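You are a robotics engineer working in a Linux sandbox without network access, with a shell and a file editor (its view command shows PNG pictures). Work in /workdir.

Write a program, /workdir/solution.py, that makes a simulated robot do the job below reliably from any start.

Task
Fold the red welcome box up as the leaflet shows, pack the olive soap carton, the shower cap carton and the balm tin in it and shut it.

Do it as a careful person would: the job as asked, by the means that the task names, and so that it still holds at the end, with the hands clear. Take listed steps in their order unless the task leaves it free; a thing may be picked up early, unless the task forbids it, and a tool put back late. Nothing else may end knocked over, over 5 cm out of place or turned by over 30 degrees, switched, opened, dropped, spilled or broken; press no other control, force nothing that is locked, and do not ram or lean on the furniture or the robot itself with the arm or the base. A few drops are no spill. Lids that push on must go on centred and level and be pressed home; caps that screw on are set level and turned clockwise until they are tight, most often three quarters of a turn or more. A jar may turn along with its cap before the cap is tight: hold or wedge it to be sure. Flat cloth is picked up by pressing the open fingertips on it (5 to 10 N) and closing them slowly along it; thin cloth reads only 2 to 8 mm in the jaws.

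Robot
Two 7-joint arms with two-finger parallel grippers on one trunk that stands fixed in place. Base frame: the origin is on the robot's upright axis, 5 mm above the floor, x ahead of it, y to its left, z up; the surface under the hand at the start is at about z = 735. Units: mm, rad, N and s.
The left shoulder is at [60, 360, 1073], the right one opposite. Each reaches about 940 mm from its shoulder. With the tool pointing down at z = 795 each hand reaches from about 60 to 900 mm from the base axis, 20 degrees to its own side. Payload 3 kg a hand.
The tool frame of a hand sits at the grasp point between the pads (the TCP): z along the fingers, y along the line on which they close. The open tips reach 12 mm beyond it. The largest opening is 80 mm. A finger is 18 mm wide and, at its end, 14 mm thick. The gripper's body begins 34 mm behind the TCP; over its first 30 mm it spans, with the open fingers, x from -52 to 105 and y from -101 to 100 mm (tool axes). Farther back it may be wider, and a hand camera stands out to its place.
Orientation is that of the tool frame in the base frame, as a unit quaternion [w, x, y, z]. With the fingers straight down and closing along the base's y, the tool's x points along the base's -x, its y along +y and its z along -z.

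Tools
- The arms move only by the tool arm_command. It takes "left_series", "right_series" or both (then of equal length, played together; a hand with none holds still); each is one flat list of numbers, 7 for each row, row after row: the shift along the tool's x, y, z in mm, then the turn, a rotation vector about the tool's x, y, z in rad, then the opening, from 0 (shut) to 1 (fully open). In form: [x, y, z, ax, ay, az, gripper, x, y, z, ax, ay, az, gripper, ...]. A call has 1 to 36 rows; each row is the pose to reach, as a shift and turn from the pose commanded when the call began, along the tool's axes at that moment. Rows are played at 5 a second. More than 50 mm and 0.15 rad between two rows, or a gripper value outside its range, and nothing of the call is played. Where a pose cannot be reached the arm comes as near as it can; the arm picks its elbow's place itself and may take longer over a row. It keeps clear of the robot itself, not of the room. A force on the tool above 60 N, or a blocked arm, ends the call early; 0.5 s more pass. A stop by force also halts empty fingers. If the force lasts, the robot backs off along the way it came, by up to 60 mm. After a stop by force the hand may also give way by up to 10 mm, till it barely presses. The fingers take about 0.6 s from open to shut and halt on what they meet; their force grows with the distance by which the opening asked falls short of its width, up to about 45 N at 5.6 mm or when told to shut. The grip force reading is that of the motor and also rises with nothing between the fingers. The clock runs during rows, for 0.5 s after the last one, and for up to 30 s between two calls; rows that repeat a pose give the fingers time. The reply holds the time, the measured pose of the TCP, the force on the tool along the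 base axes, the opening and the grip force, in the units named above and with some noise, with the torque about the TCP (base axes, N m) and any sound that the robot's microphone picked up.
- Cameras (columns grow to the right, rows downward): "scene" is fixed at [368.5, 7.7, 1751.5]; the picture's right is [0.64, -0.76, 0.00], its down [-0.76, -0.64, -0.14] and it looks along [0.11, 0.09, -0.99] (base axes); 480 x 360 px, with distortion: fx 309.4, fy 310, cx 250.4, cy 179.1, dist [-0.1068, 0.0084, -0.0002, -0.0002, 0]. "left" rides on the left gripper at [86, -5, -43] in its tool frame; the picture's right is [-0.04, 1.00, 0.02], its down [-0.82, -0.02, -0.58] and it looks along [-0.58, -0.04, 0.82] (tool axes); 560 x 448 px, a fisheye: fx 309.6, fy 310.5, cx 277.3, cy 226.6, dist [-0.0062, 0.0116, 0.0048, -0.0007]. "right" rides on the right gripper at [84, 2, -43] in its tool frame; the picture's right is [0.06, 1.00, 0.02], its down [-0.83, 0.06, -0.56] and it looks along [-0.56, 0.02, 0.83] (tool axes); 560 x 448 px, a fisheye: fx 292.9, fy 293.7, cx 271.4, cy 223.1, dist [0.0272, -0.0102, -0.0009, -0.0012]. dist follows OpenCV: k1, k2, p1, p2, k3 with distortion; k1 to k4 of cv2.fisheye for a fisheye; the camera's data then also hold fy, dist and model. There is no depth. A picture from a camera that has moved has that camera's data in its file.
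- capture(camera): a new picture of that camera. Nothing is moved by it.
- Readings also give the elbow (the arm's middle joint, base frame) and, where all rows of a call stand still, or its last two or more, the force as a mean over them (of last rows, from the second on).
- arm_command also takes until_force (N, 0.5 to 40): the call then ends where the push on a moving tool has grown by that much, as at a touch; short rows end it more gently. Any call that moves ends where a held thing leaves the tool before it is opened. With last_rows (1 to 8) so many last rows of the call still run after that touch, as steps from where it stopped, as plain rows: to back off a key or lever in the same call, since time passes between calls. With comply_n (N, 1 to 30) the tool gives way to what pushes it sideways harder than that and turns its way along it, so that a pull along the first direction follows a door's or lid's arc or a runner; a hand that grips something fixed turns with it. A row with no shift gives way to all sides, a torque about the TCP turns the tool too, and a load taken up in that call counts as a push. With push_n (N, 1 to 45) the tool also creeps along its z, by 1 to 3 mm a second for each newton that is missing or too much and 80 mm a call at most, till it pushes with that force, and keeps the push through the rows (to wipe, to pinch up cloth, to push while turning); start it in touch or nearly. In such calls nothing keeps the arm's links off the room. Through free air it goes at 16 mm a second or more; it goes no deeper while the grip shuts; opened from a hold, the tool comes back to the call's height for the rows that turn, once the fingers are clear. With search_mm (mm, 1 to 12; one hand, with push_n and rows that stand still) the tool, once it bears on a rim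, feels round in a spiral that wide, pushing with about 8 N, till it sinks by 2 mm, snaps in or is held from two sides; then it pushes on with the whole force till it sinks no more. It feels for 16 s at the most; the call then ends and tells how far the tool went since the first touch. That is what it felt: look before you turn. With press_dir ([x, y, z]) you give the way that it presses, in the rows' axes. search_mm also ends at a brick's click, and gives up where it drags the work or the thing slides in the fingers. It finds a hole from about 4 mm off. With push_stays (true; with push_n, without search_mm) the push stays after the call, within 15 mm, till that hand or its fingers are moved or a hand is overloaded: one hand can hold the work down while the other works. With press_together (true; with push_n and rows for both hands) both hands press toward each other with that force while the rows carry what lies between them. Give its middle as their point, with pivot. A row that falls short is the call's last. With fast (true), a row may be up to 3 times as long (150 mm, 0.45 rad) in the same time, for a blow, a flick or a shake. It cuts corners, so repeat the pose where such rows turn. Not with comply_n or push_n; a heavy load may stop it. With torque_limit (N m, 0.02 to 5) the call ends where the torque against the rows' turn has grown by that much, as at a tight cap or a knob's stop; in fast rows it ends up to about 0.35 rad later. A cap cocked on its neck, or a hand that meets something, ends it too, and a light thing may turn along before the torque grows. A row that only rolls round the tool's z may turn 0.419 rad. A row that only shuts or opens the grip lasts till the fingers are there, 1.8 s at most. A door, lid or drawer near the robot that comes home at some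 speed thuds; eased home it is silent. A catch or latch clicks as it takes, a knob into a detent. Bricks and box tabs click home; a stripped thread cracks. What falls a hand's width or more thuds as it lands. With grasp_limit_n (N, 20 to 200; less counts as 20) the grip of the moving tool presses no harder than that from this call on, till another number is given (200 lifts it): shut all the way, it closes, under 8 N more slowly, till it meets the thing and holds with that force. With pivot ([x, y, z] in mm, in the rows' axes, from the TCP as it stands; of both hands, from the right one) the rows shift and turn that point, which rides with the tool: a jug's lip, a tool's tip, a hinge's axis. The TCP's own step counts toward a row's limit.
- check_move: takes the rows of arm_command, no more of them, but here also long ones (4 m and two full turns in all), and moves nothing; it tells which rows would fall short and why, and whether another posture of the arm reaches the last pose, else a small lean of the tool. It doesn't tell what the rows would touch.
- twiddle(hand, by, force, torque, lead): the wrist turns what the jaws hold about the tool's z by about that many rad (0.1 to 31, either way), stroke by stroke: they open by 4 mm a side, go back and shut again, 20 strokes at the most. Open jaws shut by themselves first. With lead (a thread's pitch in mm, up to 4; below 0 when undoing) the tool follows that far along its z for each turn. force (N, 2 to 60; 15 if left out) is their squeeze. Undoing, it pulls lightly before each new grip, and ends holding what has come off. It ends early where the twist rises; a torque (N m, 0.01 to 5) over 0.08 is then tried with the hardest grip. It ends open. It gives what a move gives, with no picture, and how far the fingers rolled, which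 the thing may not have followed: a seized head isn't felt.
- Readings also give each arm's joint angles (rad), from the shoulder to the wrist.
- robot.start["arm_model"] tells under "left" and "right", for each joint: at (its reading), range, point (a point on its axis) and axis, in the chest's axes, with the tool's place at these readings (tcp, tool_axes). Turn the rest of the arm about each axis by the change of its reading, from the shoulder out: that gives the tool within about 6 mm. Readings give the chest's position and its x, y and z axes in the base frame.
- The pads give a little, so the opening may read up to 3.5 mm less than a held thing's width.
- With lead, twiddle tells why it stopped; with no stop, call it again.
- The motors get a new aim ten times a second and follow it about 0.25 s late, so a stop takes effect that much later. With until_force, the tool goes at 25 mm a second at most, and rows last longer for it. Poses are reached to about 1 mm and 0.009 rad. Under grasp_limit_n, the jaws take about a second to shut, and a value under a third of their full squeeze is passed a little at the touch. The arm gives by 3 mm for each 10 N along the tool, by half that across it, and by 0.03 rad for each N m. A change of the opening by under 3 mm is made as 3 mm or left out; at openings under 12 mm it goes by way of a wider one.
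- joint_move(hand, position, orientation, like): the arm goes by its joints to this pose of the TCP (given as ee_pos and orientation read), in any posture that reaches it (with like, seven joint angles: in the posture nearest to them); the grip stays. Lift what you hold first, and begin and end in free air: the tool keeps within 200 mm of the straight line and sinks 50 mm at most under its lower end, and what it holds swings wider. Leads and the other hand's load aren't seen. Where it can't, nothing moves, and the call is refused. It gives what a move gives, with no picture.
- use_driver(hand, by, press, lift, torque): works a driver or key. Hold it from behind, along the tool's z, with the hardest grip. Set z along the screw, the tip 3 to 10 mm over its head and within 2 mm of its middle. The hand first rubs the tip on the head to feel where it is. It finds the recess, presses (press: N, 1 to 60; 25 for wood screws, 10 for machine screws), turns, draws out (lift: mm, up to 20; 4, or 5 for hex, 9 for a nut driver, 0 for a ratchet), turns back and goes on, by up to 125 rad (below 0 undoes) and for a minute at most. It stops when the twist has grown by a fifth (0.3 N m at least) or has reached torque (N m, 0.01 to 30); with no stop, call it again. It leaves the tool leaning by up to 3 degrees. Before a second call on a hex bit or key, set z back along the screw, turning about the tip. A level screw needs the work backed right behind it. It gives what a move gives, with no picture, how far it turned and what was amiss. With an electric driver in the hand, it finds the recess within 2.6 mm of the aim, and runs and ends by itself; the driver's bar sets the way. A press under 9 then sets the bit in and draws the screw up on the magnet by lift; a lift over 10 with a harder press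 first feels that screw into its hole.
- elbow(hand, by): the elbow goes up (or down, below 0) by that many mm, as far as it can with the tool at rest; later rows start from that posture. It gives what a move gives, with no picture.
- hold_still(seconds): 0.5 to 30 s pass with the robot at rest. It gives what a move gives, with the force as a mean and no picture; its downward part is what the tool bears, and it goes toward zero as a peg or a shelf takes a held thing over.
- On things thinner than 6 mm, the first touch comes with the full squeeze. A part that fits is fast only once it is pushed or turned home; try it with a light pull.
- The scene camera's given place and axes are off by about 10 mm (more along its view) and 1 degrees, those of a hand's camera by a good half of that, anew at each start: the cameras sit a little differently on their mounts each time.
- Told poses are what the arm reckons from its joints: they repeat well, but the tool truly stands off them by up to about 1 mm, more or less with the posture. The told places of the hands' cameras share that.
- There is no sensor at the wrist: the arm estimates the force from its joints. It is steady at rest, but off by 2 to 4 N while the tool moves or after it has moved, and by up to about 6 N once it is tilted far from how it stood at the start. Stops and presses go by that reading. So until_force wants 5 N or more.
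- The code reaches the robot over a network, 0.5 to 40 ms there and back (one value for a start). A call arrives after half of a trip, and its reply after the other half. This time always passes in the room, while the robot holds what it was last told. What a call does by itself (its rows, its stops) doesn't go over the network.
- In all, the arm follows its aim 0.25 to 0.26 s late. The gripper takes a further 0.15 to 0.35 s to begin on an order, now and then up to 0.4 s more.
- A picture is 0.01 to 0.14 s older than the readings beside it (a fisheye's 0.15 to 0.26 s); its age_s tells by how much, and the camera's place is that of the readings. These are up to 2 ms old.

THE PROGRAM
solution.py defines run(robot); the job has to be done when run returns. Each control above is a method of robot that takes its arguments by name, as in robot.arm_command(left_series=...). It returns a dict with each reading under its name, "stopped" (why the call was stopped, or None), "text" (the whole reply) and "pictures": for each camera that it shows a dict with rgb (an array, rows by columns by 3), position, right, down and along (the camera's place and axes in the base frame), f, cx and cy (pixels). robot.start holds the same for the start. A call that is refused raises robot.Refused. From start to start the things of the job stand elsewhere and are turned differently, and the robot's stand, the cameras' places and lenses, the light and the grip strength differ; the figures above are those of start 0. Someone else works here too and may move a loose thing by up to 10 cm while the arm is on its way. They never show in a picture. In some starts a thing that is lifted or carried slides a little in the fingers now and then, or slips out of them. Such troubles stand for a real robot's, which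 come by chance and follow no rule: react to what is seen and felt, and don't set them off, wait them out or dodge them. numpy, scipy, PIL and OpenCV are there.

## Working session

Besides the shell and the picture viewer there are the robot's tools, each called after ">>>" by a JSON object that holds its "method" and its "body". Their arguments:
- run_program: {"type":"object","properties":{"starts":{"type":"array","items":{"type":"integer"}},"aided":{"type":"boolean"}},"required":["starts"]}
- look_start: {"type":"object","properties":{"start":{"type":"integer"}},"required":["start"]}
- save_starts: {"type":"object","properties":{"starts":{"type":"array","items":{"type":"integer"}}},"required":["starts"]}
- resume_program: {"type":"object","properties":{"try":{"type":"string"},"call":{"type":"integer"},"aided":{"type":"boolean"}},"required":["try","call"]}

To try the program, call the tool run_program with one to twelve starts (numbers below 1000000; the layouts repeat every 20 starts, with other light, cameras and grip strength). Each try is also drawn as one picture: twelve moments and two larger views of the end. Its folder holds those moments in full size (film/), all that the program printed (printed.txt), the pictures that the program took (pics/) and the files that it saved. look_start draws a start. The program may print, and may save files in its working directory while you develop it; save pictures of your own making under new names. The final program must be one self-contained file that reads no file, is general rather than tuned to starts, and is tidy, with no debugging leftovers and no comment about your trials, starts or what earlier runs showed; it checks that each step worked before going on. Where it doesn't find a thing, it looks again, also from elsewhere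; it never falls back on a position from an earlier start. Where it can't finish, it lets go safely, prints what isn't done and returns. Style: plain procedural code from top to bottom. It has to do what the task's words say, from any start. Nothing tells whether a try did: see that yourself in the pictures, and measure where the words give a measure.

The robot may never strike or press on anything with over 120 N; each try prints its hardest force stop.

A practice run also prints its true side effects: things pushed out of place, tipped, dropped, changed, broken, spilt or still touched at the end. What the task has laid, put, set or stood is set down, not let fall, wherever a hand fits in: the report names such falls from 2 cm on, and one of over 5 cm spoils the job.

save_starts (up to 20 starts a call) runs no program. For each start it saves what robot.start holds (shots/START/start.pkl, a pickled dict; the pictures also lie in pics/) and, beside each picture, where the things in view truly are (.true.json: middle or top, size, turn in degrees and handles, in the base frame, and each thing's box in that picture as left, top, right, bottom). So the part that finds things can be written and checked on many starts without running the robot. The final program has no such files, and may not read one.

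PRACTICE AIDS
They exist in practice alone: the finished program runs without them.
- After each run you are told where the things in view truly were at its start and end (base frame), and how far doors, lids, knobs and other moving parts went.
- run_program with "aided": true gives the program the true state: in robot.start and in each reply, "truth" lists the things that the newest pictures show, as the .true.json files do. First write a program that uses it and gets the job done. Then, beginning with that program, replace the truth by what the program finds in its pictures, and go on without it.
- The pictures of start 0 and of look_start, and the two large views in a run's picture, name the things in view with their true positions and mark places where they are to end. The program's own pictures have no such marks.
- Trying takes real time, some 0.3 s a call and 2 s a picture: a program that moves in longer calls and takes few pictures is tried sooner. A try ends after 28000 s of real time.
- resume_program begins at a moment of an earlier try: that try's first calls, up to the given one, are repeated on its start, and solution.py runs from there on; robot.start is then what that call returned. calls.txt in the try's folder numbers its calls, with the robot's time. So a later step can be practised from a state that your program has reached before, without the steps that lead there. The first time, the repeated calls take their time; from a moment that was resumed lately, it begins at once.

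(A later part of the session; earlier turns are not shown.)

```bash
cd /workdir && cat src/70_pack.py src/80_shut.py src/90_run.py dev/build.py dev/ed.py dev/shim.py dev/lg.sh
```

```text
# ---------------------------------------------------------------- packing

def fit_item(name, points, place):
    """Fit an item's solid to the points of its patch, which a camera at `place` casts on the plane that it lies on.

    Gives the item and how badly it fits.
    """
    ways = np.array([level(heading)[:2] for heading in range(0, 360, 10)])
    reaches = (points @ ways.T).max(axis=0)

    def misses(values, usual):
        axes = np.abs(ways @ turn(UP, values[2])[:2, :2])
        foot = ways @ values[:2] + (values[3:5].mean() if name == "balm tin" else axes @ values[3:5]) / 2
        top = foot + (foot - ways @ place[:2]) * values[5] / (place[2] - values[5])
        miss = np.maximum(foot, top) - reaches
        if name == "balm tin":
            miss *= np.where((top > foot + 2) & (miss > 0), 0.1, 1.0)
        return np.append(np.arcsinh(miss), (values[3:] - usual) / (0.04 * usual))

    options = []
    for rarity, order in ((0, (0, 1, 2)), (5, (0, 2, 1)), (5, (1, 2, 0)))[:1 if name == "balm tin" else 3]:
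        usual = np.array(ITEMS[name][0], float)[list(order)]
        for yaw in (0, 45, 90, 135):
            fit = least_squares(misses, np.concatenate([points.mean(axis=0), [yaw], usual]), args=(usual,), max_nfev=25)
            options.append(({"place": fit.x[:2], "yaw": fit.x[2], "size": fit.x[3:]}, fit.cost + rarity))
    return min(options, key=lambda option: option[1])


def patches_of(mask):
    """The cells of each patch in a mask that is about as large as one of the toiletries."""
    mask = mask.astype(np.uint8)
    patches, _ = ndimage.label(cv2.dilate(cv2.morphologyEx(mask, cv2.MORPH_OPEN, np.ones((2, 2))), np.ones((7, 7))))
    found = []
    for number, (rows, columns) in enumerate(ndimage.find_objects(patches), 1):
        patch = (patches[rows, columns] == number) & (mask[rows, columns] > 0)
        if 38 < max(patch.shape) < 150 and patch.sum() > 150:
            found.append(np.argwhere(patch) + [rows.start, columns.start])
    return found


def find_items(view):
    """The toiletries that a view shows, by name."""
    place = eye(view)[0] - UP * (state["box"]["z"] + FLOOR)
    steps = np.arange(-1.6 * place[2], 1.6 * place[2])
    colours, seen = from_above(view, state["box"]["z"] + FLOOR, place[0] + steps, place[1] + steps)
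    tint = tint_of(cv2.GaussianBlur(colours, (0, 0), 0.7)) - state["table tint"][view["hand"]] - WHITE_AGAINST_TABLE
    found = {}
    for name, (_, hue, _) in ITEMS.items():
        strength = tint @ level(hue)[:2]
        alike = seen & (tint[..., 0] < 0.55) & (strength > cosd(33) * np.linalg.norm(tint, axis=-1))
        patches = [place[:2] + steps[cells] for least in (0.14, 0.22, 0.32) for cells in patches_of(alike & (strength > least))]
        fits = [fit_item(name, points, place) for points in patches if on_table(points.mean(axis=0)) > 0]
        DEV.setdefault('fits', {})[name] = fits
        item, misfit = min(fits, key=lambda fit: fit[1], default=(None, np.inf))
        if misfit < 24:
            found[name] = item
    return found


def gap_to(name, item, points):
    """How far level points are from an item's sides."""
    local = np.abs((points - item["place"]) @ turn(UP, item["yaw"])[:2, :2])
    if name == "balm tin":
        return np.linalg.norm(local, axis=1) - item["size"][0] / 2
    return np.linalg.norm(np.maximum(local - item["size"][:2] / 2, 0), axis=1)


def best_grip(name, items):
    """The grip that leaves the fingers most room: the hand's heading, the width gripped, the opening and that room.

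    Only the item that goes into the middle of the empty box can be set down there with the jaws across its short side.
    """
    item = items[name]
    turns = range(0, 180, 15) if name == "balm tin" else (0, 90) if name == "olive soap carton" and not state["packed"] else (90,)
    options = []
    for angle in turns:
        heading = (item["yaw"] + angle - 95) % 180 + 95
        width = item["size"][0 if angle else 1]
        for play in (9, 5):
            opening = min(80, width + 2 * play)
            fingers = np.array([(x, side * (opening / 2 + y)) for x in (-9, 0, 9) for y in (0, 8, 17) for side in (-1, 1)])
            fingers = item["place"] + fingers @ turn(UP, heading)[:2, :2].T
            room = min([(opening - width) / 2] + [gap_to(other, items[other], fingers).min() for other in items if other != name])
            options.append({"heading": heading, "width": width, "opening": opening, "room": room, "lengthwise": name == "balm tin" or angle > 0})
    return max(options, key=lambda grip: grip["room"] - abs(grip["heading"] - 170) / 100 - grip["lengthwise"])


def hover_over(name, items):
    """Bring the hand over an item, looking again till it lies where the hand is.  Gives the grip, or None if it is gone."""
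    grip = best_grip(name, items)
    for _ in range(4):
        travel({"right": (np.append(items[name]["place"], state["box"]["z"] + 100), attitude(grip["heading"]), 80)}, 100)
        items = find_items(snap(["right"])[0])
        if name not in items:
            return None
        grip = dict(best_grip(name, items), place=items[name]["place"])
        if np.linalg.norm(grip["place"] - state["right"][0][:2]) < 12:
            return grip
    return None


def seek(name):
    """Look for an item from one place after the other and end above it.  Gives the grip for it."""
    for x, y in ((450, -120), (540, -90), (430, 40), (540, 60)):
        travel({"right": (np.array([x, y, state["box"]["z"] + 280]), attitude(180, (8, 0)), 80)}, 280)
        set_posture("right", ELBOW_TUCKED_IN)
        items = find_items(snap(["right"])[0])
        grip = name in items and hover_over(name, items)
        if grip:
            return grip
    raise RuntimeError("the " + name + " was not found")


def is_held(grip):
    return abs(measured("right")[2] - grip["width"]) < 9


def pick_up(grip):
    low = (np.append(grip["place"], state["box"]["z"] + FLOOR + GRIP_HEIGHT), attitude(grip["heading"]), grip["opening"])
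    move({"right": [shifted(low, 80 * UP), shifted(low, 50 * UP)]}, wait=2)
    if follow({"right": [shifted(low, 18 * UP)]}, speed=25, until_force=8) != "done" or feel({"right": -18 * UP}):
        move({"right": [shifted(state["right"], 1.5 * UP)]}, wait=1)
    grip["height"] = measured("right")[0][2] - state["box"]["z"]
    note('pick', {k: np.round(v, 1).tolist() for k, v in grip.items() if k != 'lengthwise'})
    deep_enough = grip["height"] < FLOOR + GRIP_HEIGHT + 5
    if deep_enough:
        set_jaws("right", 0, grasp_limit_n=20)
    if not is_held(grip):
        set_jaws("right", 80)
    move({"right": [shifted(low, 15 * UP, state["right"][2])]}, speed=30)
    move({"right": [shifted(low, 64 * UP, state["right"][2])]}, speed=80, wait=1)
    return deep_enough and is_held(grip)


def set_down(name, grip):
    """Carry the held item over its place in the box, lower it till it stands and let it go.  Tells whether it got there."""
    low = pose((ITEMS[name][2], 2 + 5 * (grip["width"] > 63), grip["height"]), attitude(180 if grip["lengthwise"] else 270), 0)
    move({"right": [shifted(low, 64 * UP)]}, speed=120, wait=2)
    if not is_held(grip):
        return False
    settle(["right"])
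    if follow({"right": [shifted(low, 26 * UP)]}, speed=25, until_force=7) == "done":
        feel({"right": -30 * UP}, speed=8)
    arrived = is_held(grip) and measured("right")[0][2] - low[0][2] < 9
    note('down', to_box(measured("right")[0]), measured("right")[2])
    set_jaws("right", min(80, measured("right")[2] + 8))
    rise(["right"], 100)
    return arrived


def pack():
    """Pack the items in their order; one that a neighbour leaves no room to grip waits till the others are in."""
    park(HANDS)
    waiting = [name for name in ITEMS if name not in state["packed"]]
    put_off = []
    for _ in range(8):
        name = waiting[0]
        tag('pack ' + name[:4])
        grip = seek(name)
        if grip["room"] < 1 and name not in put_off:
            put_off.append(name)
            waiting.append(waiting.pop(0))
        elif pick_up(grip) and set_down(name, grip):
            state["packed"].append(waiting.pop(0))
        if not waiting:
            break
    look({"back wall": (0, 70)}, 80)
    return not waiting




# ---------------------------------------------------------------- shutting

def rising(angle):
    """The direction that rises by `angle` from the way in which the flat lid lay."""
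    return np.array([0.0, cosd(angle), sind(angle)])


def lid_end(u, wall, lid):
    return np.array([u, 66.6, CARD / 2]) + 51 * rising(wall) + 123 * rising(wall + lid)


def behind_lid(wall, lid, inset=14.0):
    """The left hand's front finger against the lid's outer face, `inset` from its end."""
    corner = lid_end(-28, wall, lid) + rising(wall + lid - 90) * CARD / 2 - inset * rising(max(wall + lid, 62))
    return pose(corner, attitude(0, (0, 42)), 66, (0, 46, 0))


def astride_hinge(lid):
    """The left hand with one finger behind the upright back wall and the other on the lid."""
    return pose((-28, 68.5, 42), attitude(0, (0, 99 - lid)), 66, (0, -33, 0))


def before_flap(lid, flap):
    """The right hand's fingertips on the outer face of the flap."""
    slope = 90 + lid + flap
    corner = lid_end(14, 90, lid) + 26 * rising(slope) + rising(slope - 90) * CARD / 2
    return pose(corner, attitude(-90, (0, np.interp(flap, [60, 100], [-32, -25]))), 78, (-8.5, 0, 0))


def raise_lid():
    """Hold the front wall down by its corner, push the back wall upright and bring the lid over."""
    wall, lid = state["box"]["back wall"], state["box"]["lid"]
    park(HANDS)
    holder = pose((-86, -65, 64), attitude(-90, (0, -45)), 0, (8.5, 0, 0))
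    travel({"right": holder, "left": shifted(behind_lid(wall, lid), backward(90))}, 230)
    press("right", 20)
    move({"left": [behind_lid(*angles) for angles in np.linspace((wall, lid), (90, max(18, lid)), 8)]}, speed=70, wait=10)
    angles = np.linspace(max(18, lid), 52, 6)
    move({"left": [behind_lid(90, angle, inset) for angle, inset in zip(angles, np.linspace(14, 48, 6))] + [astride_hinge(60)]}, speed=40, wait=3)
    move({"right": [holder, shifted(holder, backward(-45) + 25 * UP)]}, speed=80, wait=1)
    settle(["right"])


def tuck_flap():
    """Bend the flap in, lower the lid till the flap is behind the front wall, and press it home."""
    move({"right": [shifted(before_flap(60, 45), backward(-25))]})
    move({"right": [before_flap(60, flap) for flap in range(45, 112, 11)]}, speed=30)
    angles = np.linspace(60, 75, 6)
    move({"left": [astride_hinge(angle) for angle in angles], "right": [before_flap(angle, min(115, 182 - angle)) for angle in angles]}, speed=15)
    move({"right": [shifted(state["right"], backward(-90) + 40 * UP)]}, speed=80)
    move({"left": [astride_hinge(angle) for angle in (80, 85, 89)]}, speed=15, spin=10)
    pause(6)
    move({"left": [shifted(state["left"], backward(10) + 10 * UP), shifted(state["left"], backward(150) + 150 * UP)]}, speed=100)
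    state["box"].update({"back wall": 88.0, "lid": 91.0, "flap": 90.0})


def press_lid():
    travel({"right": pose((0, -54, 64), attitude(-90), 60)}, 110)
    feel({"right": -16 * UP}, 12, 6)
    pause(8)
    rise(["right"])


def shut():
    raise_lid()
    tuck_flap()
    press_lid()
    look({"back wall": (0, 92), "lid": (0, 96)}, 0)
    return state["box"]["back wall"] > 80 and state["box"]["back wall"] + state["box"]["lid"] > 174


# ---------------------------------------------------------------- the job

def back_off():
    """Set down what is carried, let go of everything and take the hands up."""
    if state["right"][2] == 0 and measured("right")[2] > 15:
        feel({"right": (state["box"]["z"] + 5 - state["right"][0][2]) * UP})
    for hand in HANDS[::-1]:
        state[hand] = measured(hand)
        set_jaws(hand, min(80, max(30, measured(hand)[2] + 8)))
        lift = max(0.0, state["box"]["z"] + 200 - state[hand][0][2])
        away = shifted(state[hand], -min(lift, 50) * state[hand][1][:, 2])
        follow({hand: [away, shifted(away, max(0.0, lift - 50) * UP)]}, speed=80, wait=1)
    settle(HANDS)


def try_step(what, step):
    """Do a step, which tells whether it has worked, up to three times."""
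    for attempt in range(3):
        tag(step.__name__ + '+' * attempt)
        try:
            if step():
                return True
            print("Not yet done:", what)
        except RuntimeError as trouble:
            print("Not yet done:", what, "-", trouble)
            failed()
            back_off()
            look({})
        failed()
    return False


def run(robot):
    state.update({"robot": robot, "reply": robot.start, "clicks": 0, "packed": [], "table tint": {}, "trims": {hand: np.zeros(6) for hand in HANDS}})
    state.update({hand: measured(hand) for hand in HANDS})
    steps = [("find the flat box", survey), ("turn it to the hands", lay_out), ("fold up the sides", fold_sides), ("fold in the ears", fold_ears),
             ("fold and lock the front wall", fold_front), ("crease the back wall", fold_back), ("fold the lid's flap", fold_flap),
             ("fold the lid's wings", fold_wings), ("stand the box on its base", set_tray_down), ("pack the toiletries", pack), ("shut the lid", shut)]
    steps = begin(robot, steps)
    while steps and try_step(*steps[0]):
        steps.pop(0)
    if steps:
        print("Left undone:", ", ".join(what for what, _ in steps))
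    tag('end')
"""build.py [OPTIONS [RUN TAG]]: solution.py from src + shim, with the state at TAG of RUN."""
import sys, glob, pickle, base64, zlib
src = ''.join(open(f).read() for f in sorted(glob.glob('/workdir/src/*.py')))
src += '\n' + open('/workdir/dev/shim.py').read(); saved = None
if len(sys.argv) > 2:
    sys.path.insert(0, '/workdir/dev'); from show import records
    m = [m for m in records(sys.argv[2], 'marks.pkl') if m[0] == sys.argv[3]][0]
    saved = base64.b64encode(zlib.compress(pickle.dumps(m))).decode(); print('resume at call', m[1])
src += f'\nSAVED = {saved!r}\nOPTIONS = dict({sys.argv[1] if len(sys.argv) > 1 else ""})\n'
open('/workdir/solution.py', 'w').write(src); compile(src, 'solution.py', 'exec')
def sub(p,*pairs):
    import glob
    p=glob.glob('/workdir/src/'+p+'*')[0] if p[0].isdigit() else p
    s=open(p).read()
    for a,b in zip(pairs[::2],pairs[1::2]):
        assert a in s,(p,a); s=s.replace(a,b)
    open(p,'w').write(s)
def swap(p,first,nxt,text):
    import glob
    p=glob.glob('/workdir/src/'+p+'*')[0] if p[0].isdigit() else p
    s=open(p).read(); a=s.index(first); b=s.index(nxt,a+1) if nxt else len(s)
    open(p,'w').write(s[:a]+text+s[b:])
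# ---------------------------------------------------------------- development aids
import pickle, time, json
TRUE = {'side+':'right side','side-':'left side','front ear+':'right front ear','front ear-':'left front ear','back ear+':'right back ear','back ear-':'left back ear','front wall':'front wall','wall top':'wall top','inner wall':'inner wall','back wall':'back wall','lid':'lid','wing+':'right lid wing','wing-':'left lid wing','flap':'lid flap'}
ABBR = dict(zip(TRUE, 'S+ S- FE+ FE- BE+ BE- FW WT IW BW LID W+ W- FL'.split()))
DEV = {'truth': {}, 'live': {}, 'n': 0, 'tag': '', 'chunk': 36}
def note(*a):
    with open('log.txt', 'a') as f: print('#', *a, file=f)
def true_box():
    T = DEV['live']; b = T.get('red welcome box') or DEV['truth']['red welcome box']
    box = dict(x=b['centre'][0], y=b['centre'][1], z=DEV['z'], yaw=b['yaw'], tipped=0.0)
    for k, n in TRUE.items(): box[k] = DEV['truth'].get('red welcome box ' + n, {'now': 0.0})['now']
    def res(p):
        F = panel_frames(dict(box, x=p[0], y=p[1], yaw=p[2], tipped=p[3])); r = list(F['base'][1] - b['centre']) + [0.3 * wrap(p[2] - b['yaw']), 0.3 * (p[3] - b['tilt'])]
        for k, n in TRUE.items():
            t = T.get('red welcome box ' + n)
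            if t:
                _, c, w, _ = PANELS[k]; R, s = F[k]
                d = R.T @ (np.array(t['pivot']) - s) - [c[0], c[1], 0]
                r += [d @ [w[0], w[1], 0], d[2]] if ('ear' in k or 'wing' in k) else list(d)
        return r
    p = least_squares(res, [box['x'], box['y'], box['yaw'], b['tilt']]).x
    return dict(box, x=p[0], y=p[1], yaw=p[2], tipped=p[3])
def take_truth(r):
    if 'truth' in r:
        DEV['live'] = {t['name']: t for t in r['truth']}; DEV['truth'].update(DEV['live'])
        if 'z' not in DEV and 'red welcome box' in DEV['truth']: DEV['z'] = DEV['truth']['red welcome box']['foot_top_z'][0]
class Spy:
    def __init__(self, robot):
        self.robot = robot; self.start = robot.start; self.Refused = robot.Refused; take_truth(robot.start)
    def __getattr__(self, name):
        def call(**kw):
            r = getattr(self.robot, name)(**kw); DEV['n'] += 1; take_truth(r)
            rec = {k: v for k, v in r.items() if k != 'pictures'}
            rec.update(call=name, n=DEV['n'], tag=DEV['tag'], kw={k: (len(v) // 7 if k.endswith('series') else v) for k, v in kw.items()}, box=dict(state.get('box') or {}))
            with open('log.pkl', 'ab') as f: pickle.dump(rec, f)
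            return r
        return call
def tag(t):
    DEV['tag'] = t
    note(DEV['n'], t)
    with open('marks.pkl', 'ab') as f: pickle.dump((t, DEV['n'], {k: v for k, v in state.items() if k not in ('robot', 'reply')}, dict(DEV)), f)
_send = send
def send(rows, **options):
    c = DEV['chunk']; n = len(next(iter(rows.values())))
    if options or c >= 36: return _send(rows, **options)
    for i in range(0, n, c):
        out = _send({h: p[i:i + c] for h, p in rows.items()})
        if out != 'done': break
    return out
def true_room():
    free = np.ones((MAP_X.size, MAP_Y.size), np.uint8)
    for n, t in DEV['truth'].items():
        if 'welcome box' in n or 'size' not in t or 'centre' not in t or t['foot_top_z'][1] < DEV['z'] + 5: continue
        P = np.array([(a * t['size'][0] / 2, b * t['size'][1] / 2, 0) for a, b in ((1, 1), (-1, 1), (-1, -1), (1, -1))]) @ turn(UP, t['yaw']).T + t['centre']
        cv2.fillPoly(free, [np.round(np.stack([P[:, 1] - MAP_Y[0], P[:, 0] - MAP_X[0]], 1) / CELL).astype(np.int32)], 0)
    state['room'] = (ndimage.distance_transform_edt(free) - ndimage.distance_transform_edt(1 - free)) * CELL
    t = DEV['truth']['box leaflet']; n = level(t['yaw'] + 90)[:2]
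    state['edge'] = (n, n @ t['centre'][:2] - 96 - 385)
def begin(robot, steps):
    import zlib, base64
    state.update(robot=Spy(robot))
    if SAVED:
        m = pickle.loads(zlib.decompress(base64.b64decode(SAVED))); state.update(m[2]); DEV.update(m[3]); take_truth(robot.start); DEV['chunk'] = 36; DEV['fails'] = 0
        steps = steps[[s.__name__ for _, s in steps].index(m[0].strip('+').split()[0]):]
    DEV.update(OPTIONS)
    if 'until' in OPTIONS: steps = steps[:[s.__name__ for _, s in steps].index(OPTIONS['until']) + 1]
    return steps
def failed():
    import traceback
    note(traceback.format_exc(limit=-4)); DEV['fails'] = DEV.get('fails', 0) + 1
    if DEV['fails'] > OPTIONS.get('tolerate', 0): raise SystemExit
def seen(views, box, ranges, rough, wrong, fits):
    t = true_box() if 'red welcome box' in DEV['truth'] else state['box']
    with open('looks.pkl', 'ab') as f: pickle.dump((DEV['tag'], [dict(v, rgb=v['rgb'].astype(np.uint8)) for v in views], box, ranges, t, state['trims']), f)
    note('look', DEV['tag'], f'wrong {wrong:.3f} share {fits[0][1]:.2f} {fits[1][1]:.2f}', ' '.join(f"{ABBR.get(k, k)}={t[k]:.0f}({wrap(box[k] - t[k]):+.0f},{wrap(state['box'][k] - t[k]):+.0f})".replace('(+0,+0)', '').replace('-0', '0').replace('+0', '0') for k in ['x', 'y', 'yaw'] + list(ranges)))
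def compare():
    if 'red welcome box' not in DEV['truth']: return
    t = true_box(); b = state['box']
    print('cmp', DEV['tag'], ' '.join(f"{ABBR.get(k, k)}={t[k]:.0f}{wrap(b[k] - t[k]):+.1f}" for k in t if abs(t[k]) > 1 or abs(b[k] - t[k]) > 1))
def keep(name, value):
    DEV['kept'] = (name, value); t = DEV['tag']; tag(t + ' ' + name); DEV['tag'] = t; DEV['kept'] = None
def resumed(name):
    k = DEV.get('kept'); DEV['kept'] = None
    return k[1] if k and k[0] == name else None
#!/bin/bash
# lg.sh RUN [pattern]
for d in /workdir/runs/$1*; do echo "== $(basename $d)"; grep -E "${2:-look|push|Error|^# (pick|down)}" $d/log.txt | sed 's/^# //; s/^look //; s/wrong 0/w/; s/share 0/s/; s/\.0\([],]\)/\1/g; s/True/E/g; s/False/t/g' | cut -c1-170; done
```

```bash
cd /workdir && cat src/40_see.py src/50_place.py dev/show.py dev/arm.py; ls runs | tail -30
```

```text
# ---------------------------------------------------------------- seeing the box

def as_view(hand, picture):
    return dict(picture, hand=hand, rgb=picture["rgb"].astype(np.float32),
                axes=np.stack([picture["right"], picture["down"], picture["along"]], axis=1))


def snap(hands):
    pause(0.5)
    return [as_view(hand, state["robot"].capture(camera=hand)["pictures"][hand]) for hand in hands]


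def eye(view, trims=None):
    """The camera's place and axes, corrected by what was learnt about its mount."""
    trim = (trims or state["trims"])[view["hand"]]
    return view["position"] + view["axes"] @ trim[:3], view["axes"] @ turn(trim[3:], 1.0)


def project(view, points, trims=None):
    place, axes = eye(view, trims)
    local = (points - place) @ axes
    radius = np.hypot(local[..., 0], local[..., 1]) + 1e-9
    angle = np.arctan2(radius, local[..., 2])
    square = np.minimum(angle, 1.2) ** 2
    k = view["dist"]
    scale = angle * (1 + square * (k[0] + square * (k[1] + square * (k[2] + square * k[3])))) / radius
    return np.stack([view["f"] * local[..., 0] * scale + view["cx"], view["fy"] * local[..., 1] * scale + view["cy"]], axis=-1)


def in_picture(view, pixels):
    height, width = view["rgb"].shape[:2]
    column, row = pixels[..., 0], pixels[..., 1]
    lit = np.hypot(column - view["cx"], row - view["cy"]) < 0.52 * width
    return lit & (column > 2) & (column < width - 3) & (row > 2) & (row < height - 3)


def colours_at(view, pixels):
    pixels = pixels.astype(np.float32)
    return cv2.remap(view["rgb"], pixels[..., 0], pixels[..., 1], cv2.INTER_LINEAR)


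def redness(colours):
    return (colours[..., 0] - colours[..., 1]) / (colours[..., 0] + colours[..., 1] + 12.0)


def tint_of(colours):
    """Red and blue against green, which light and shade hardly change."""
    logs = np.log(colours + 6.0)
    return logs[..., ::2] - logs[..., 1:2]


def from_above(view, height, xs=MAP_X, ys=MAP_Y):
    """The picture laid out on a level plane, and which cells of the plane it covers."""
    pixels = project(view, np.stack(np.meshgrid(xs, ys, [height], indexing="ij"), axis=-1)[:, :, 0])
    return colours_at(view, pixels), in_picture(view, pixels)


def flat_blank(x, y, z, yaw):
    return dict({name: 0.0 for name in PANELS if name != "base"}, x=x, y=y, z=z, yaw=yaw, tipped=0.0)


def footprint(box):
    cells = np.zeros((MAP_X.size, MAP_Y.size), np.uint8)
    for name, (rotation, shift) in panel_frames(box).items():
        corners = np.array(PANELS[name][3]) @ rotation[:, :2].T + shift
        cv2.fillConvexPoly(cells, np.round((corners[:, 1::-1] - [MAP_Y[0], MAP_X[0]]) / CELL).astype(np.int32), 1)
    return cells


def find_blank(views, height):
    """The flat blank's rough place, by matching its outline with what is red on the table; None if it isn't there."""
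    votes = np.zeros((MAP_X.size, MAP_Y.size), np.float32)
    for view in views:
        colours, seen = from_above(view, height)
        votes += seen * np.where(redness(colours) > 0.33, 1.5, -1.0)
    votes = np.pad(np.clip(votes, -1, 1), 80)
    best = (0.0, None)
    for yaw in range(-180, 180, 4):
        shape = footprint(flat_blank(MAP_X[80], MAP_Y[80], height, yaw))[:161, :161].astype(np.float32)
        scores = cv2.matchTemplate(votes, 2 * shape - cv2.dilate(shape, np.ones((9, 9))), cv2.TM_CCORR) / shape.sum()
        row, column = np.unravel_index(scores.argmax(), scores.shape)
        if scores.max() > best[0]:
            best = (scores.max(), flat_blank(MAP_X[row], MAP_Y[column], height, yaw))
    return best[1] if best[0] > 0.8 else None


def bare_table(view):
    """The cells in which this view shows the table's top, whose tint it learns from the cells around the blank."""
    colours, seen = from_above(view, state["box"]["z"])
    colours = cv2.GaussianBlur(colours, (0, 0), 0.8)
    tint, light = tint_of(colours), colours[..., 1]
    away = ndimage.distance_transform_edt(1 - footprint(state["box"])) * CELL
    ring = seen & (away > 12) & (away < 60) & (redness(colours) < 0.15)
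    if ring.sum() < 400:
        return np.zeros_like(seen)
    ring &= tint[..., 0] < np.percentile(tint[ring][:, 0], 20) + 0.08
    usual = state["table tint"][view["hand"]] = np.median(tint[ring], axis=0)
    alike = seen & np.all(np.abs(tint - usual) < [0.1, 0.3], axis=-1) & (light > 0.2 * np.median(light[ring]))
    return ndimage.binary_opening(alike, iterations=2)


def map_table(views):
    """Note the table's near edge and, for each cell, the distance to the nearest thing other than the blank."""
    box = state["box"]
    blank = ndimage.binary_dilation(footprint(box), iterations=3)
    parts, _ = ndimage.label(np.any([bare_table(view) for view in views], axis=0) | blank)
    free = parts == np.median(parts[blank])
    cells = np.stack(np.meshgrid(MAP_X, MAP_Y, indexing="ij"), axis=-1)
    rim = cells[free & ~np.roll(free, 1, axis=0) & ~blank & (np.abs(cells[..., 1] - box["y"]) < 450)]
    lines = [(level(skew)[:2], offset) for skew in np.arange(-25, 25, 0.5) for offset in level(skew) @ to_world((0, 40, 0)) - np.arange(40, 350, 2)]
    state["edge"] = max(lines, key=lambda line: np.sum(np.abs(rim @ line[0] - line[1]) < 4))
    free = ~ndimage.binary_opening(~free & (on_table(cells) > 15), iterations=2)
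    state["room"] = (ndimage.distance_transform_edt(free) - ndimage.distance_transform_edt(~free)) * CELL


def room_at(points):
    cells = (np.asarray(points)[..., :2] - [MAP_X[0], MAP_Y[0]]) / CELL
    return ndimage.map_coordinates(state["room"], np.moveaxis(cells, -1, 0), order=1, mode="nearest")


def on_table(points):
    """How far points lie behind the table's near edge."""
    return np.asarray(points)[..., :2] @ state["edge"][0] - state["edge"][1]


def rim_samples():
    """Points along both rims of every panel: panel numbers, points and directions, in the flat blank."""
    samples = []
    for number, (_, _, _, outline) in enumerate(PANELS.values()):
        for start, end in zip(np.array(outline), np.roll(outline, -1, axis=0)):
            length = np.linalg.norm(end - start)
            way = (end - start) / length
            for along in np.linspace(4, length - 4, int(length / 6)):
                samples += [(number, *(start + along * way), face, *way, 0.0) for face in (-CARD / 2, CARD / 2)]
    samples = np.array(samples)
    return samples[:, 0].astype(int), samples[:, 1:4], samples[:, 4:]


def placed(box, numbers, points):
    frames = list(panel_frames(box).values())
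    rotations, shifts = np.array([frame[0] for frame in frames]), np.array([frame[1] for frame in frames])
    return np.einsum("nij,nj->ni", rotations[numbers], points) + shifts[numbers]


def first_hits(box, place, targets):
    """For rays from `place` through `targets`: the number of the panel met first (-1 for none) and where (1 at the target)."""
    nearest = np.full(len(targets), np.inf)
    numbers = np.full(len(targets), -1)
    for number, (name, (rotation, shift)) in enumerate(panel_frames(box).items()):
        corners = np.array(PANELS[name][3])
        edges = np.roll(corners, -1, axis=0) - corners
        normals = np.vstack([np.stack([edges[:, 1], -edges[:, 0], 0 * edges[:, 0]], axis=1), UP, -UP])
        limits = np.append(np.sum(normals[:-2, :2] * corners, axis=1), [CARD / 2, CARD / 2])
        slopes = (targets - place) @ rotation @ normals.T + 1e-12
        crossings = (limits - normals @ rotation.T @ (place - shift)) / slopes
        enters = np.where(slopes < 0, crossings, 0.0).max(axis=1)
        hit = (enters < np.where(slopes > 0, crossings, np.inf).min(axis=1)) & (enters < nearest)
        nearest[hit], numbers[hit] = enters[hit], number
    return numbers, nearest


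def outline_matches(view, box, span):
    """Pair the rim points that stand against the background with the red border within `span` pixels of them."""
    numbers, points, ways = rim_samples()
    place = eye(view)[0]
    spots = placed(box, numbers, points)
    ahead = placed(box, numbers, points + ways)
    across = np.cross(ahead - spots, spots - place)
    across /= np.linalg.norm(across, axis=1, keepdims=True)
    covered = {step: first_hits(box, place, spots + step * across)[0] >= 0 for step in (-5.0, -2.5, -0.2, 0.2, 2.5, 5.0)}
    outward = sum(way * (covered[-0.2 * way] & covered[-2.5 * way] & ~covered[0.2 * way] & ~covered[2.5 * way] & ~covered[5.0 * way]) for way in (1, -1))
    pixels = project(view, spots)
    normals = (project(view, ahead) - pixels)[:, ::-1] * [1, -1]
    normals *= np.sign(np.sum(normals * (project(view, spots + across * outward[:, None]) - pixels), axis=1, keepdims=True))
    keep = (outward != 0) & in_picture(view, pixels)
    if not keep.any():
        return numbers[:0], points[:0], pixels[:0], normals[:0], numbers[:0]
    numbers, points, pixels, normals = numbers[keep], points[keep], pixels[keep], normals[keep]
    normals /= np.linalg.norm(normals, axis=1, keepdims=True)

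    steps = np.arange(-span - 3, span + 3.1, 0.5)
    tracks = pixels[:, None] + steps[:, None] * normals[:, None]
    colours = colours_at(view, tracks)
    red, seen = redness(colours), in_picture(view, tracks)
    fall = (red[:, :-12] + red[:, 4:-8] - red[:, 8:-4] - red[:, 12:]) / 2
    fall *= (red[:, 2:-10] > 0.3) & (red[:, 12:] < 0.25) & seen[:, 12:] & seen[:, :-12]
    best = np.argmax(fall * (1 - 0.4 * np.abs(steps[6:-6]) / span), axis=1)
    rows = np.arange(len(best))
    excess = (colours[..., 0] - colours[..., 1])[rows[:, None], best[:, None] + np.arange(13)]
    inside, outside = excess[:, :3].mean(axis=1, keepdims=True), excess[:, -2:].mean(axis=1, keepdims=True)
    share = np.clip((excess - outside) / np.maximum(inside - outside, 1.0), 0, 1)
    found = pixels + (steps[best] - 0.25 + 0.5 * share.sum(axis=1))[:, None] * normals
    good = fall[rows, best] > 0.2
    return numbers[good], points[good], found[good], normals[good], numbers


def fit_box(views, box, spreads, spans=(14, 7, 3, 3), trim=False):
    """Fit the box's outline to the views.  `spreads` names what may change and how sure it was before.

    With `trim` the cameras' mounts are fitted too.  Gives the box and the share of its outline that was found in place.
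    """
    names = list(spreads)
    prior = np.array([box[name] for name in names] + [0.0] * 12 * trim)
    spread = np.array(list(spreads.values()) + [6.0, 6.0, 6.0, 0.6, 0.6, 0.6] * 2 * trim)
    values = np.concatenate([prior[:len(names)]] + [state["trims"][hand] for hand in HANDS if trim])

    def unpack(values):
        return dict(box, **dict(zip(names, values))), dict(zip(HANDS, values[-12:].reshape(2, 6))) if trim else state["trims"]

    def misses(values):
        trial, trims = unpack(values)
        return np.concatenate([np.sum((project(view, placed(trial, numbers, points), trims) - found) * normals, axis=1)
                               for view, (numbers, points, found, normals, _) in zip(views, matches)])

    for span in spans:
        matches = [outline_matches(view, unpack(values)[0], span) for view in views]
        for _ in range(3):
            miss = misses(values)
            slopes = np.stack([misses(values + 0.01 * unit) - miss for unit in np.eye(len(values))], axis=1) / 0.01
            weights = 0.5 / (1 + (miss / (0.25 * span)) ** 2)
            values = values - np.linalg.solve(slopes.T @ (slopes * weights[:, None]) + np.diag(spread ** -2.0),
                                              slopes.T @ (weights * miss) + (values - prior) / spread ** 2)
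        state["trims"] = unpack(values)[1]
    return unpack(values)[0], np.sum(np.abs(misses(values)) < 1.5) / max(1, sum(len(match[4]) for match in matches))


def search_box(views, box, ranges):
    """Try place, turn and the angles in `ranges`, one after the other, for the best cover of what is red in the views.

    Gives the box and the share of its silhouette that is wrong.
    """
    outlines = [np.array(panel[3]) for panel in PANELS.values()]
    outlines = [np.concatenate([corners + part * (np.roll(corners, -1, axis=0) - corners) for part in (0, 0.25, 0.5, 0.75)], axis=1).reshape(-1, 2) for corners in outlines]
    numbers = np.concatenate([np.full(len(outline), number) for number, outline in enumerate(outlines)])
    points = np.pad(np.concatenate(outlines), ((0, 0), (0, 1)))
    votes = []
    for view in views:
        red = redness(cv2.blur(view["rgb"], (3, 3))[::2, ::2])
        votes.append(np.select([red > 0.28, red < -0.01], [1.0, -1.0], -0.2))

    def silhouettes(trial):
        spots = placed(trial, numbers, points)
        masks = [np.zeros(vote.shape, np.uint8) for vote in votes]
        for view, mask in zip(views, masks):
            eighths = np.round(4 * project(view, spots)).astype(np.int32)
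            for number in range(len(PANELS)):
                cv2.fillPoly(mask, [eighths[numbers == number]], 1, shift=3)
        return masks

    def score(trial):
        change = sum(abs(trial[name] - box[name]) for name in ranges)
        return sum(vote[mask > 0].sum() for vote, mask in zip(votes, silhouettes(trial))) - 0.7 * change

    limits = {name: (box[name] - reach, box[name] + reach) for name, reach in (("x", 130), ("y", 130), ("yaw", 60))}
    best = box
    for width in (1.0, 1.0, 0.5, 0.3, 0.2, 0.1, 0.1, 1.0, 0.1, 0.05, 0.05, 0.03):
        for name, (low, high) in dict(limits, **ranges).items():
            values = np.linspace(max(low, best[name] - width * (high - low)), min(high, best[name] + width * (high - low)), 17)
            best = max([best] + [dict(best, **{name: value}) for value in values], key=score)
    masks = silhouettes(best)
    wrong = sum(np.sum((vote < -0.5) & (mask > 0)) + np.sum((vote > 0) & (cv2.dilate(mask, np.ones((31, 31))) > mask)) for vote, mask in zip(votes, masks))
    return best, wrong / max(1, sum(int(mask.sum()) for mask in masks))


# ---------------------------------------------------------------- finding the blank and turning it to the hands

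def within_reach(hand, point, reach=740.0):
    way = np.append(point[:2] - SHOULDER[hand], 0.0)
    return point + way * (np.clip(np.linalg.norm(way), 300.0, reach) / np.linalg.norm(way) - 1)


def survey():
    """Find the blank, fit the cameras' mounts to it and map the table."""
    table = 735.0
    for x, y in ((460, 240), (560, 330), (420, 60)):
        move({"left": [(np.array([x, y, table + 340]), attitude(180, (20, 0)), 80)],
              "right": [(np.array([400, -200, table + 320]), attitude(200), 80)]})
        views = snap(HANDS)
        box = find_blank(views, table)
        if box:
            break
    else:
        raise RuntimeError("the flat box was not found")
    middle = to_world((0, 40, 290), box)
    for left, right, lean in ((120, 290, 0), (60, 200, 0), (90, 245, 30)):
        move({"left": [(within_reach("left", middle + (150 - 4 * lean) * level(left)), attitude(left, -lean * level(left)), 80)],
              "right": [(within_reach("right", middle + (190 + 6 * lean) * level(right)), attitude(right), 80)]})
        views += snap(HANDS[::-1])
    state["box"], share = fit_box(views, box, {"x": 30, "y": 30, "z": 15, "yaw": 8}, (20, 10, 5, 3, 3), trim=True)
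    note('survey', share, state["box"], state["trims"])
    map_table(views)
    return share > 0.6


def crowding(places, yaw, needs):
    """For places (x, y) of the box: how far each (u, v, room, depth) of `needs` lacks room from other things and depth on the table."""
    needs = np.asarray(needs, float)
    points = np.asarray(places)[..., None, :] + needs[:, :2] @ turn(UP, yaw)[:2, :2].T
    return np.maximum(0.0, np.concatenate([needs[:, 2] - room_at(points), needs[:, 3] - on_table(points)], axis=-1))


def best_place(job):
    """The place for a job where the box and the hands have room and the wrists are in easy reach."""
    yaws, box_needs, hand_needs, wrists = STATIONS[job]
    places = np.mgrid[350:950:8.0, -100:500:8.0].reshape(2, -1).T
    options = []
    for yaw in yaws:
        costs = np.sum(crowding(places, yaw, box_needs + hand_needs) ** 2, axis=1) + 2 * abs(yaw - yaws[0])
        for hand in HANDS:
            for wrist in wrists[hand]:
                reach = np.linalg.norm(places + turn(UP, yaw)[:2, :2] @ wrist - SHOULDER[hand], axis=1)
                costs += np.maximum((reach - 590) / 45, (560 - reach) / 55) ** 4
        options.append((costs.min(), *places[costs.argmin()], yaw))
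    note('place', job, min(options))
    _, x, y, yaw = min(options)
    return {"x": x, "y": y, "yaw": wrap(yaw, state["box"]["yaw"])}


def sliding_way(goal, needs):
    """Places of the box from where it lies to the goal, clear of the other things."""
    box = state["box"]
    count = int(abs(goal["yaw"] - box["yaw"]) / 8 + np.hypot(goal["x"] - box["x"], goal["y"] - box["y"]) / 40) + 4
    straight = np.linspace([box["x"], box["y"], box["yaw"]], [goal["x"], goal["y"], goal["yaw"]], count)

    def places(bends):
        return [dict(box, x=x, y=y, yaw=yaw) for x, y, yaw in straight + np.pad(bends.reshape(-1, 2), ((1, 1), (0, 1)))]

    def costs(bends):
        steps = np.diff(np.pad(bends.reshape(-1, 2), ((1, 1), (0, 0))), axis=0)
        lacks = np.array([crowding((place["x"], place["y"]), place["yaw"], needs) for place in places(bends)])
        borne = np.linspace(lacks[0].max(), lacks[-1].max(), count)[:, None]
        return np.concatenate([0.5 * steps.ravel(), np.diff(steps, axis=0).ravel(), np.maximum(lacks - borne, 0).ravel()])

    return places(least_squares(costs, np.ones(2 * count - 4), x_scale=10.0, diff_step=0.01, max_nfev=30).x)


def pushing_spots():
    """Where fingertips can move the flat blank: points, the ways into the card there, and which lie on its edge and not on its face."""
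    _, points, ways = (part[::6] for part in rim_samples())
    points, inward = points * [1, 1, 0], np.cross(UP, ways)
    free = np.all([(first_hits(flat_blank(0, 0, 0, 0), 1e4 * UP, points + depth * inward + aside * ways)[0] >= 0) == (depth > 0)
                   for depth, width in ((4, 8), (-6, 18), (-30, 18)) for aside in (-width, width)], axis=0)
    points, inward = points[free], inward[free]
    return np.vstack([points, points + 22 * inward]), np.vstack([inward, inward]), np.repeat([True, False], len(points))


def pushing_heading(hand, inward):
    """In the box frame: the heading at which the hand lies along an edge, its camera away from the other hand."""
    usual = 180 - 45 * SIDE[hand] - state["box"]["yaw"]
    return (bearing(inward) - usual + 90) % 180 + usual - 90


def can_push(hand, point, inward, place):
    heading = pushing_heading(hand, inward)
    parts = to_world(point - 12 * inward + [[0, 0, 0], 110 * level(heading), 105 * level(heading + 90), 105 * level(heading - 90)], place)
    in_reach = 320 < np.linalg.norm(parts[0, :2] - SHOULDER[hand]) < 770 and abs(heading + place["yaw"] - MID_HEADING[hand]) < 135
    return in_reach and on_table(parts[0]) > 12 and np.all(room_at(parts) > [22, -15, -15, -15])


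def stays_on(spots, before, after):
    """For each pair of spots: whether fingers there take the blank from one place to the next without sliding along its edge."""
    points, inward, on_edge = spots
    middle, gyration = np.array([0.0, 50.0, 0.0]), 135.0
    push = (to_world(middle, after) - to_world(middle, before)) @ turn(UP, before["yaw"])
    twist = gyration * np.radians(after["yaw"] - before["yaw"])
    between, half = (points[:, None] + points) / 2 - middle, (points[:, None] - points) / 2
    length = np.linalg.norm(half, axis=-1, keepdims=True) + 1
    couple = np.cross(UP, half) * (gyration * twist - np.cross(between, push)[..., 2:]) / (2 * length ** 2)
    squeezes = np.linspace(-0.9, 0.9, 19)[:, None, None, None] * np.hypot(np.linalg.norm(push), twist) * half / length
    shares = couple + squeezes * np.outer(on_edge, on_edge)[..., None]
    left, right = (np.sum(force * way, axis=-1) > cosd(24) * np.linalg.norm(force, axis=-1)
                   for force, way in ((push / 2 + shares, inward[:, None]), (push / 2 - shares, inward)))
    return np.any((left | ~on_edge[:, None]) & (right | ~on_edge), axis=0)


def best_push(way):
    """Each hand's spot for moving the blank far along its way, and the places gone through.  Fingers on its face may slip."""
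    spots = points, inward, on_edge = pushing_spots()
    apart = points[:, None] - points
    going, steps = np.linalg.norm(apart, axis=-1) > 220, -1
    for before, place in zip([None] + way, way):
        going = going & np.outer(*([can_push(hand, *spot, place) for spot in zip(points, inward)] for hand in HANDS))
        going &= apart @ level(100 - place["yaw"]) > 130
        if before:
            going &= stays_on(spots, before, place)
        steps = steps + going
    sureness = np.where(on_edge, 1.0, 0.45)
    pair = np.unravel_index(np.argmax((steps + 0.2 * ndimage.uniform_filter(1.0 * steps)) * np.outer(sureness, sureness)), steps.shape)
    return {hand: [part[index] for part in spots] for hand, index in zip(HANDS, pair)}, way[:steps[pair] + 1]


def push_blank(spots, way):
    """Set the fingertips down at their spots and move the blank along the way."""
    if len(way) < 2:
        raise RuntimeError("the hands have no room to move the blank")
    rotations = {hand: attitude(pushing_heading(hand, inward)) for hand, (_, inward, _) in spots.items()}
    travel({hand: pose(point - 15 * on_edge * inward + 12 * UP, rotations[hand], 0) for hand, (point, inward, on_edge) in spots.items()}, 120)
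    paths = {}
    for hand, (point, inward, on_edge) in spots.items():
        if not feel({hand: -22 * UP}):
            raise RuntimeError("the table was not felt")
        tip = point - 8.5 * on_edge * inward + (to_box(measured(hand)[0])[2] + (1.0 if on_edge else -2.5)) * UP
        tips = [tip] * len(way) + [tip + 4 * UP - 6 * on_edge * inward]
        paths[hand] = [(to_world(tip, place), turn(UP, place["yaw"]) @ rotations[hand], 0) for tip, place in zip(tips, way + way[-1:])]
    note('push', [(np.round(p[:2]).tolist(), bool(e)) for p, _, e in spots.values()], round(way[-1]['yaw'] - way[0]['yaw']))
    move(paths, speed=20)
    state["box"] = way[-1]
    rise(HANDS)


def look(ranges, v=50.0):
    """Look at the box from both hands' sides and fit its place and the angles named in `ranges`."""
    box = state["box"]
    height = max(170.0, placed(box, *rim_samples()[:2])[:, 2].max() - box["z"] + 70)
    heading = np.clip(wrap(box["yaw"] + 10, 60), 45, 85)
    headings = {"left": heading, "right": heading + 170}
    travel({hand: (within_reach(hand, to_world((0, v, height)) + 150 * level(headings[hand])), attitude(headings[hand]), 80) for hand in HANDS}, height)
    untwist(HANDS)
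    views = snap(HANDS)
    rough, wrong = search_box(views, box, ranges)
    spreads = dict({"x": 20, "y": 20, "yaw": 8}, **{name: 8 for name in ranges})
    fits = [fit_box(views, guess, spreads) for guess in (box, rough)]
    state["box"], share = fits[0] if fits[0][1] > fits[1][1] - 0.03 else fits[1]
    seen(views, box, ranges, rough, wrong, fits)
    return share


def lay_out():
    """Slide the flat blank to where both hands can work on its sides."""
    goal = best_place("walls")
    for _ in range(10):
        box = state["box"]
        if abs(goal["yaw"] - box["yaw"]) < 5 and np.hypot(goal["x"] - box["x"], goal["y"] - box["y"]) < 15:
            return True
        push_blank(*best_push(sliding_way(goal, FLAT_NEEDS)))
        look({})
    return False


import sys, pickle, glob, os
exec(''.join(open(f).read() for f in sorted(glob.glob('/workdir/src/[123]0_*.py'))) + open('/workdir/dev/shim.py').read())
def records(run, name='log.pkl'):
    d = sorted(glob.glob(f'/workdir/runs/{run}') or glob.glob(f'/workdir/runs/{run}*'))[-1]
    with open(d + '/' + name, 'rb') as f:
        while True:
            try: yield pickle.load(f)
            except EOFError: return
def fmt(a, n=0): return ','.join(f'{x:.{n}f}' for x in a)
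if __name__ == '__main__':
    run = sys.argv[1]; want = sys.argv[2] if len(sys.argv) > 2 else ''
    lo, hi = (map(int, want.split('-')) if want[:1].isdigit() else (0, 9999))
    exec(open('/workdir/dev/geo.py').read()); pics = []
    prev = {}; lasttag = None; pb = ''
    for r in records(run):
        take_truth(r)
        if r['call'] == 'capture': continue
        if not (lo <= r['n'] <= hi) or (want and not want[0].isdigit() and not any(r['tag'].startswith(w) for w in want.split(','))): continue
        if r['tag'] != lasttag: print('==', r['tag']); lasttag = r['tag']
        state['reply'] = r; state['box'] = r['box'] if 'yaw' in r['box'] else dict(x=0, y=0, z=0, yaw=0)
        B = turn(UP, state['box']['yaw']); s = f"{r['n']} t{r.get('t', 0):.0f}"
        for h in HANDS:
            if h + '_ee_pos' in r and (h + '_series' in r['kw'] or np.linalg.norm(force_on(h)) > 6):
                s += f" {h[0].upper() if h + '_series' in r['kw'] else h[0]}({fmt(to_box(measured(h)[0]), 1)})F({fmt(B.T @ force_on(h))})"
                if prev.get(h) != round(measured(h)[2]): s += f'w{measured(h)[2]:.1f}'; prev[h] = round(measured(h)[2])
        if 'red welcome box' in DEV['truth']:
            b = true_box(); q = fmt(list(to_box([b['x'], b['y'], b['z']])[:2]) + [wrap(b['yaw'] - state['box']['yaw']), b['tipped']]).replace('-0', '0')
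            if q != pb: s += f' box({q})'; pb = q
            for k in TRUE:
                if abs(prev.get(k, 0) - b[k]) >= 1: s += f' {ABBR[k]}{b[k]:.0f}'; prev[k] = b[k]
            s += ' [' + ' '.join(near({h: measured(h) for h in HANDS}, b)) + ']' if os.environ.get('G') else ''
            if len(sys.argv) > 3 and str(r['n']) in sys.argv[3].split(','): pics += [picture({h: measured(h) for h in HANDS}, b, v) for v in eval(sys.argv[4])]
        if r['stopped']: s += ' STOP ' + ('' if 'until_force' in r['kw'] and 'passed' not in r['stopped'] else r['stopped'][:60])
        for l in r['text'].split('\n'):
            if l and not l.startswith(('t:', 'left_', 'right_', 'chest', 'stopped in', 'stops so', 'left joints', 'right joints')): s += ' | ' + l.replace('out of reach, approached as far as the arm can', 'SHORT')[:170]
        print(s.replace(' []', '').replace('-0,', '0,').replace('-0)', '0)'))
    if pics:
        c = 3 if len(pics) != 4 else 2; pics += [pics[0] * 0] * (-len(pics) % min(c, len(pics)))
        cv2.imwrite('/workdir/tmp/a.png', np.vstack([np.hstack(pics[i:i + c]) for i in range(0, len(pics), c)]))
import sys,pickle; sys.path.insert(0,'dev')
from show import records
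import numpy as np
from scipy.spatial.transform import Rotation as Ro
M=pickle.load(open('shots/18/start.pkl','rb'))['arm_model']
def fk(h,q):
    m=M[h]; R=np.eye(3); t=np.zeros(3); P=[]
    for k in range(7):
        p=np.array(m['point'][k]); P.append(R@p+t); Q=Ro.from_rotvec(np.array(m['axis'][k])*(q[k]-m['at'][k])).as_matrix()
        t=t+R@(p-Q@p); R=R@Q
    P.append(R@np.array(m['tcp'])+t); return np.array(P)[[0,2,3,4,6,7]]+[0,0,1073]
def gaps(r):
    A,B=[fk(h,r[h+'_joint angles']) for h in ('left','right')]; s=np.linspace(0,1,20)[:,None]; N='upper elbow fore wrist hand'.split()
    return sorted((round(np.linalg.norm((A[i]+s*(A[i+1]-A[i]))[:,None]-(B[j]+s*(B[j+1]-B[j])),axis=-1).min()),N[i],N[j]) for i in range(5) for j in range(5)),A,B
if __name__=='__main__':
    for run,n in [a.split(':') for a in sys.argv[1:]]:
        r=[r for r in records(run) if r['n']==int(n)][0]; g,A,B=gaps(r); print(run,n,g[:6]); print(A[2:].round().tolist(),B[2:].round().tolist())
039_start5
039_start6
039_start8
040_start0
040_start1
040_start23
040_start5
040_start6
040_start8
041_start23
042_start23
043_start23
044_start23
045_start23
046_start23
047_start40
047_start43
047_start44
047_start45
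047_start49
047_start52
047_start55
047_start56
048_start52
049_start52
050_start52
051_start52
052_start52
053_start52
054_start52
```

```bash
cd /workdir && python3 dev/show.py 047_start44 fold_back | cut -c1-420; echo; python3 dev/show.py 047_start49 fold_back | cut -c1-420 | tail -12
```

```text
== fold_back
143 t308 L(59.9,204.2,270.4)F(0,0,-1)w79.9 R(-72.0,-299.2,269.4)F(0,1,0)w79.9 box(1,1,0,0) S+89 S-89 FE+90 FE-90 BE+85 BE-85 FW89 WT89 IW90
144 t311 L(86.1,-45.2,78.7)F(1,0,-2)w43.9
145 t312 L(86.5,-45.2,59.0)F(0,0,-1)
146 t314 L(86.2,-25.1,29.5)F(0,-1,0)
147 t316 L(86.2,-25.2,29.7)F(0,-1,0)w2.9 box(-1,1,0,0)
148 t318 L(67.6,-116.1,29.7)F(0,2,-2) box(0,-56,-25,0)
149 t323 L(86.6,97.7,94.3)F(-1,-4,3) box(1,0,0,91) S+90 BE+90 BE-90 BW90 LID1
150 t330 l(86.4,97.7,94.3)F(-1,-4,5)
151 t335 L(87.0,-25.6,30.4)F(-1,1,0) box(0,1,0,0) BE+87 BE-85 BW40
152 t336 L(86.1,-24.9,30.4)F(0,1,-2)w29.9 box(0,2,0,0)
153 t337 L(86.3,-45.2,58.0)F(-1,1,-3) | left hand SHORT: row 2 (row 2: the arm would meet the other arm; short by 5.0 mm and 0.0 rad)
154 t338 R(36.3,-249.6,269.4)F(1,3,-2)
155 t340 R(36.3,-249.6,269.3)F(1,3,-2)
156 t341 L(86.4,-45.0,58.0)F(-1,1,-3)w37.8
157 t342 L(86.4,-45.0,58.0)F(-1,1,-3) | left hand SHORT: row 1 (row 1: the arm would meet the other arm; short by 13.0 mm and 0.0 rad)
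158 t343 L(86.4,-45.0,58.0)F(-1,1,-3) R(36.3,-249.6,269.3)F(1,3,-2) | left hand SHORT: row 1 (row 1: the arm would meet the other arm; short by 37.0 mm and 0.0 rad)

159 t342 L(85.7,-24.7,29.1)F(1,-1,0)w2.6 box(-2,0,0,0)
160 t344 L(65.1,-118.1,29.0)F(1,-1,-2) box(-3,-60,-24,0)
161 t349 L(86.2,97.2,94.0)F(4,-3,8) box(-1,1,0,92) BE+90 BE-90 BW90 LID1
162 t356 l(86.4,97.3,94.0)F(4,-3,8) box(-1,1,0,91)
163 t361 L(85.8,-24.7,29.6)F(0,1,-1) box(-1,1,0,0) S+90 BE+87 BE-86 BW41
164 t363 L(85.4,-26.0,29.5)F(0,1,-1)w29.8 box(-1,0,0,0)
165 t364 L(85.8,-52.9,68.1)F(1,-1,-1) | left hand SHORT: row 3 (row 3: the arm would meet the other arm; short by 12.0 mm and 0.0 rad)
166 t365 R(29.3,-258.7,270.0)F(1,-1,-2)
167 t366 R(29.3,-258.7,270.0)F(1,-1,-2)
168 t368 L(85.7,-52.9,67.9)F(0,-1,-1)w37.8
169 t368 L(85.7,-52.9,67.9)F(0,-2,-1) | left hand SHORT: row 1 (row 1: the arm would meet the other arm; short by 13.0 mm and 0.0 rad)
170 t369 L(85.7,-52.9,67.9)F(0,-1,-1) R(29.3,-258.6,270.0)F(1,-1,-2) | left hand SHORT: row 1 (row 1: the arm would meet the other arm; short by 35.0 mm and 0.0 rad)
```

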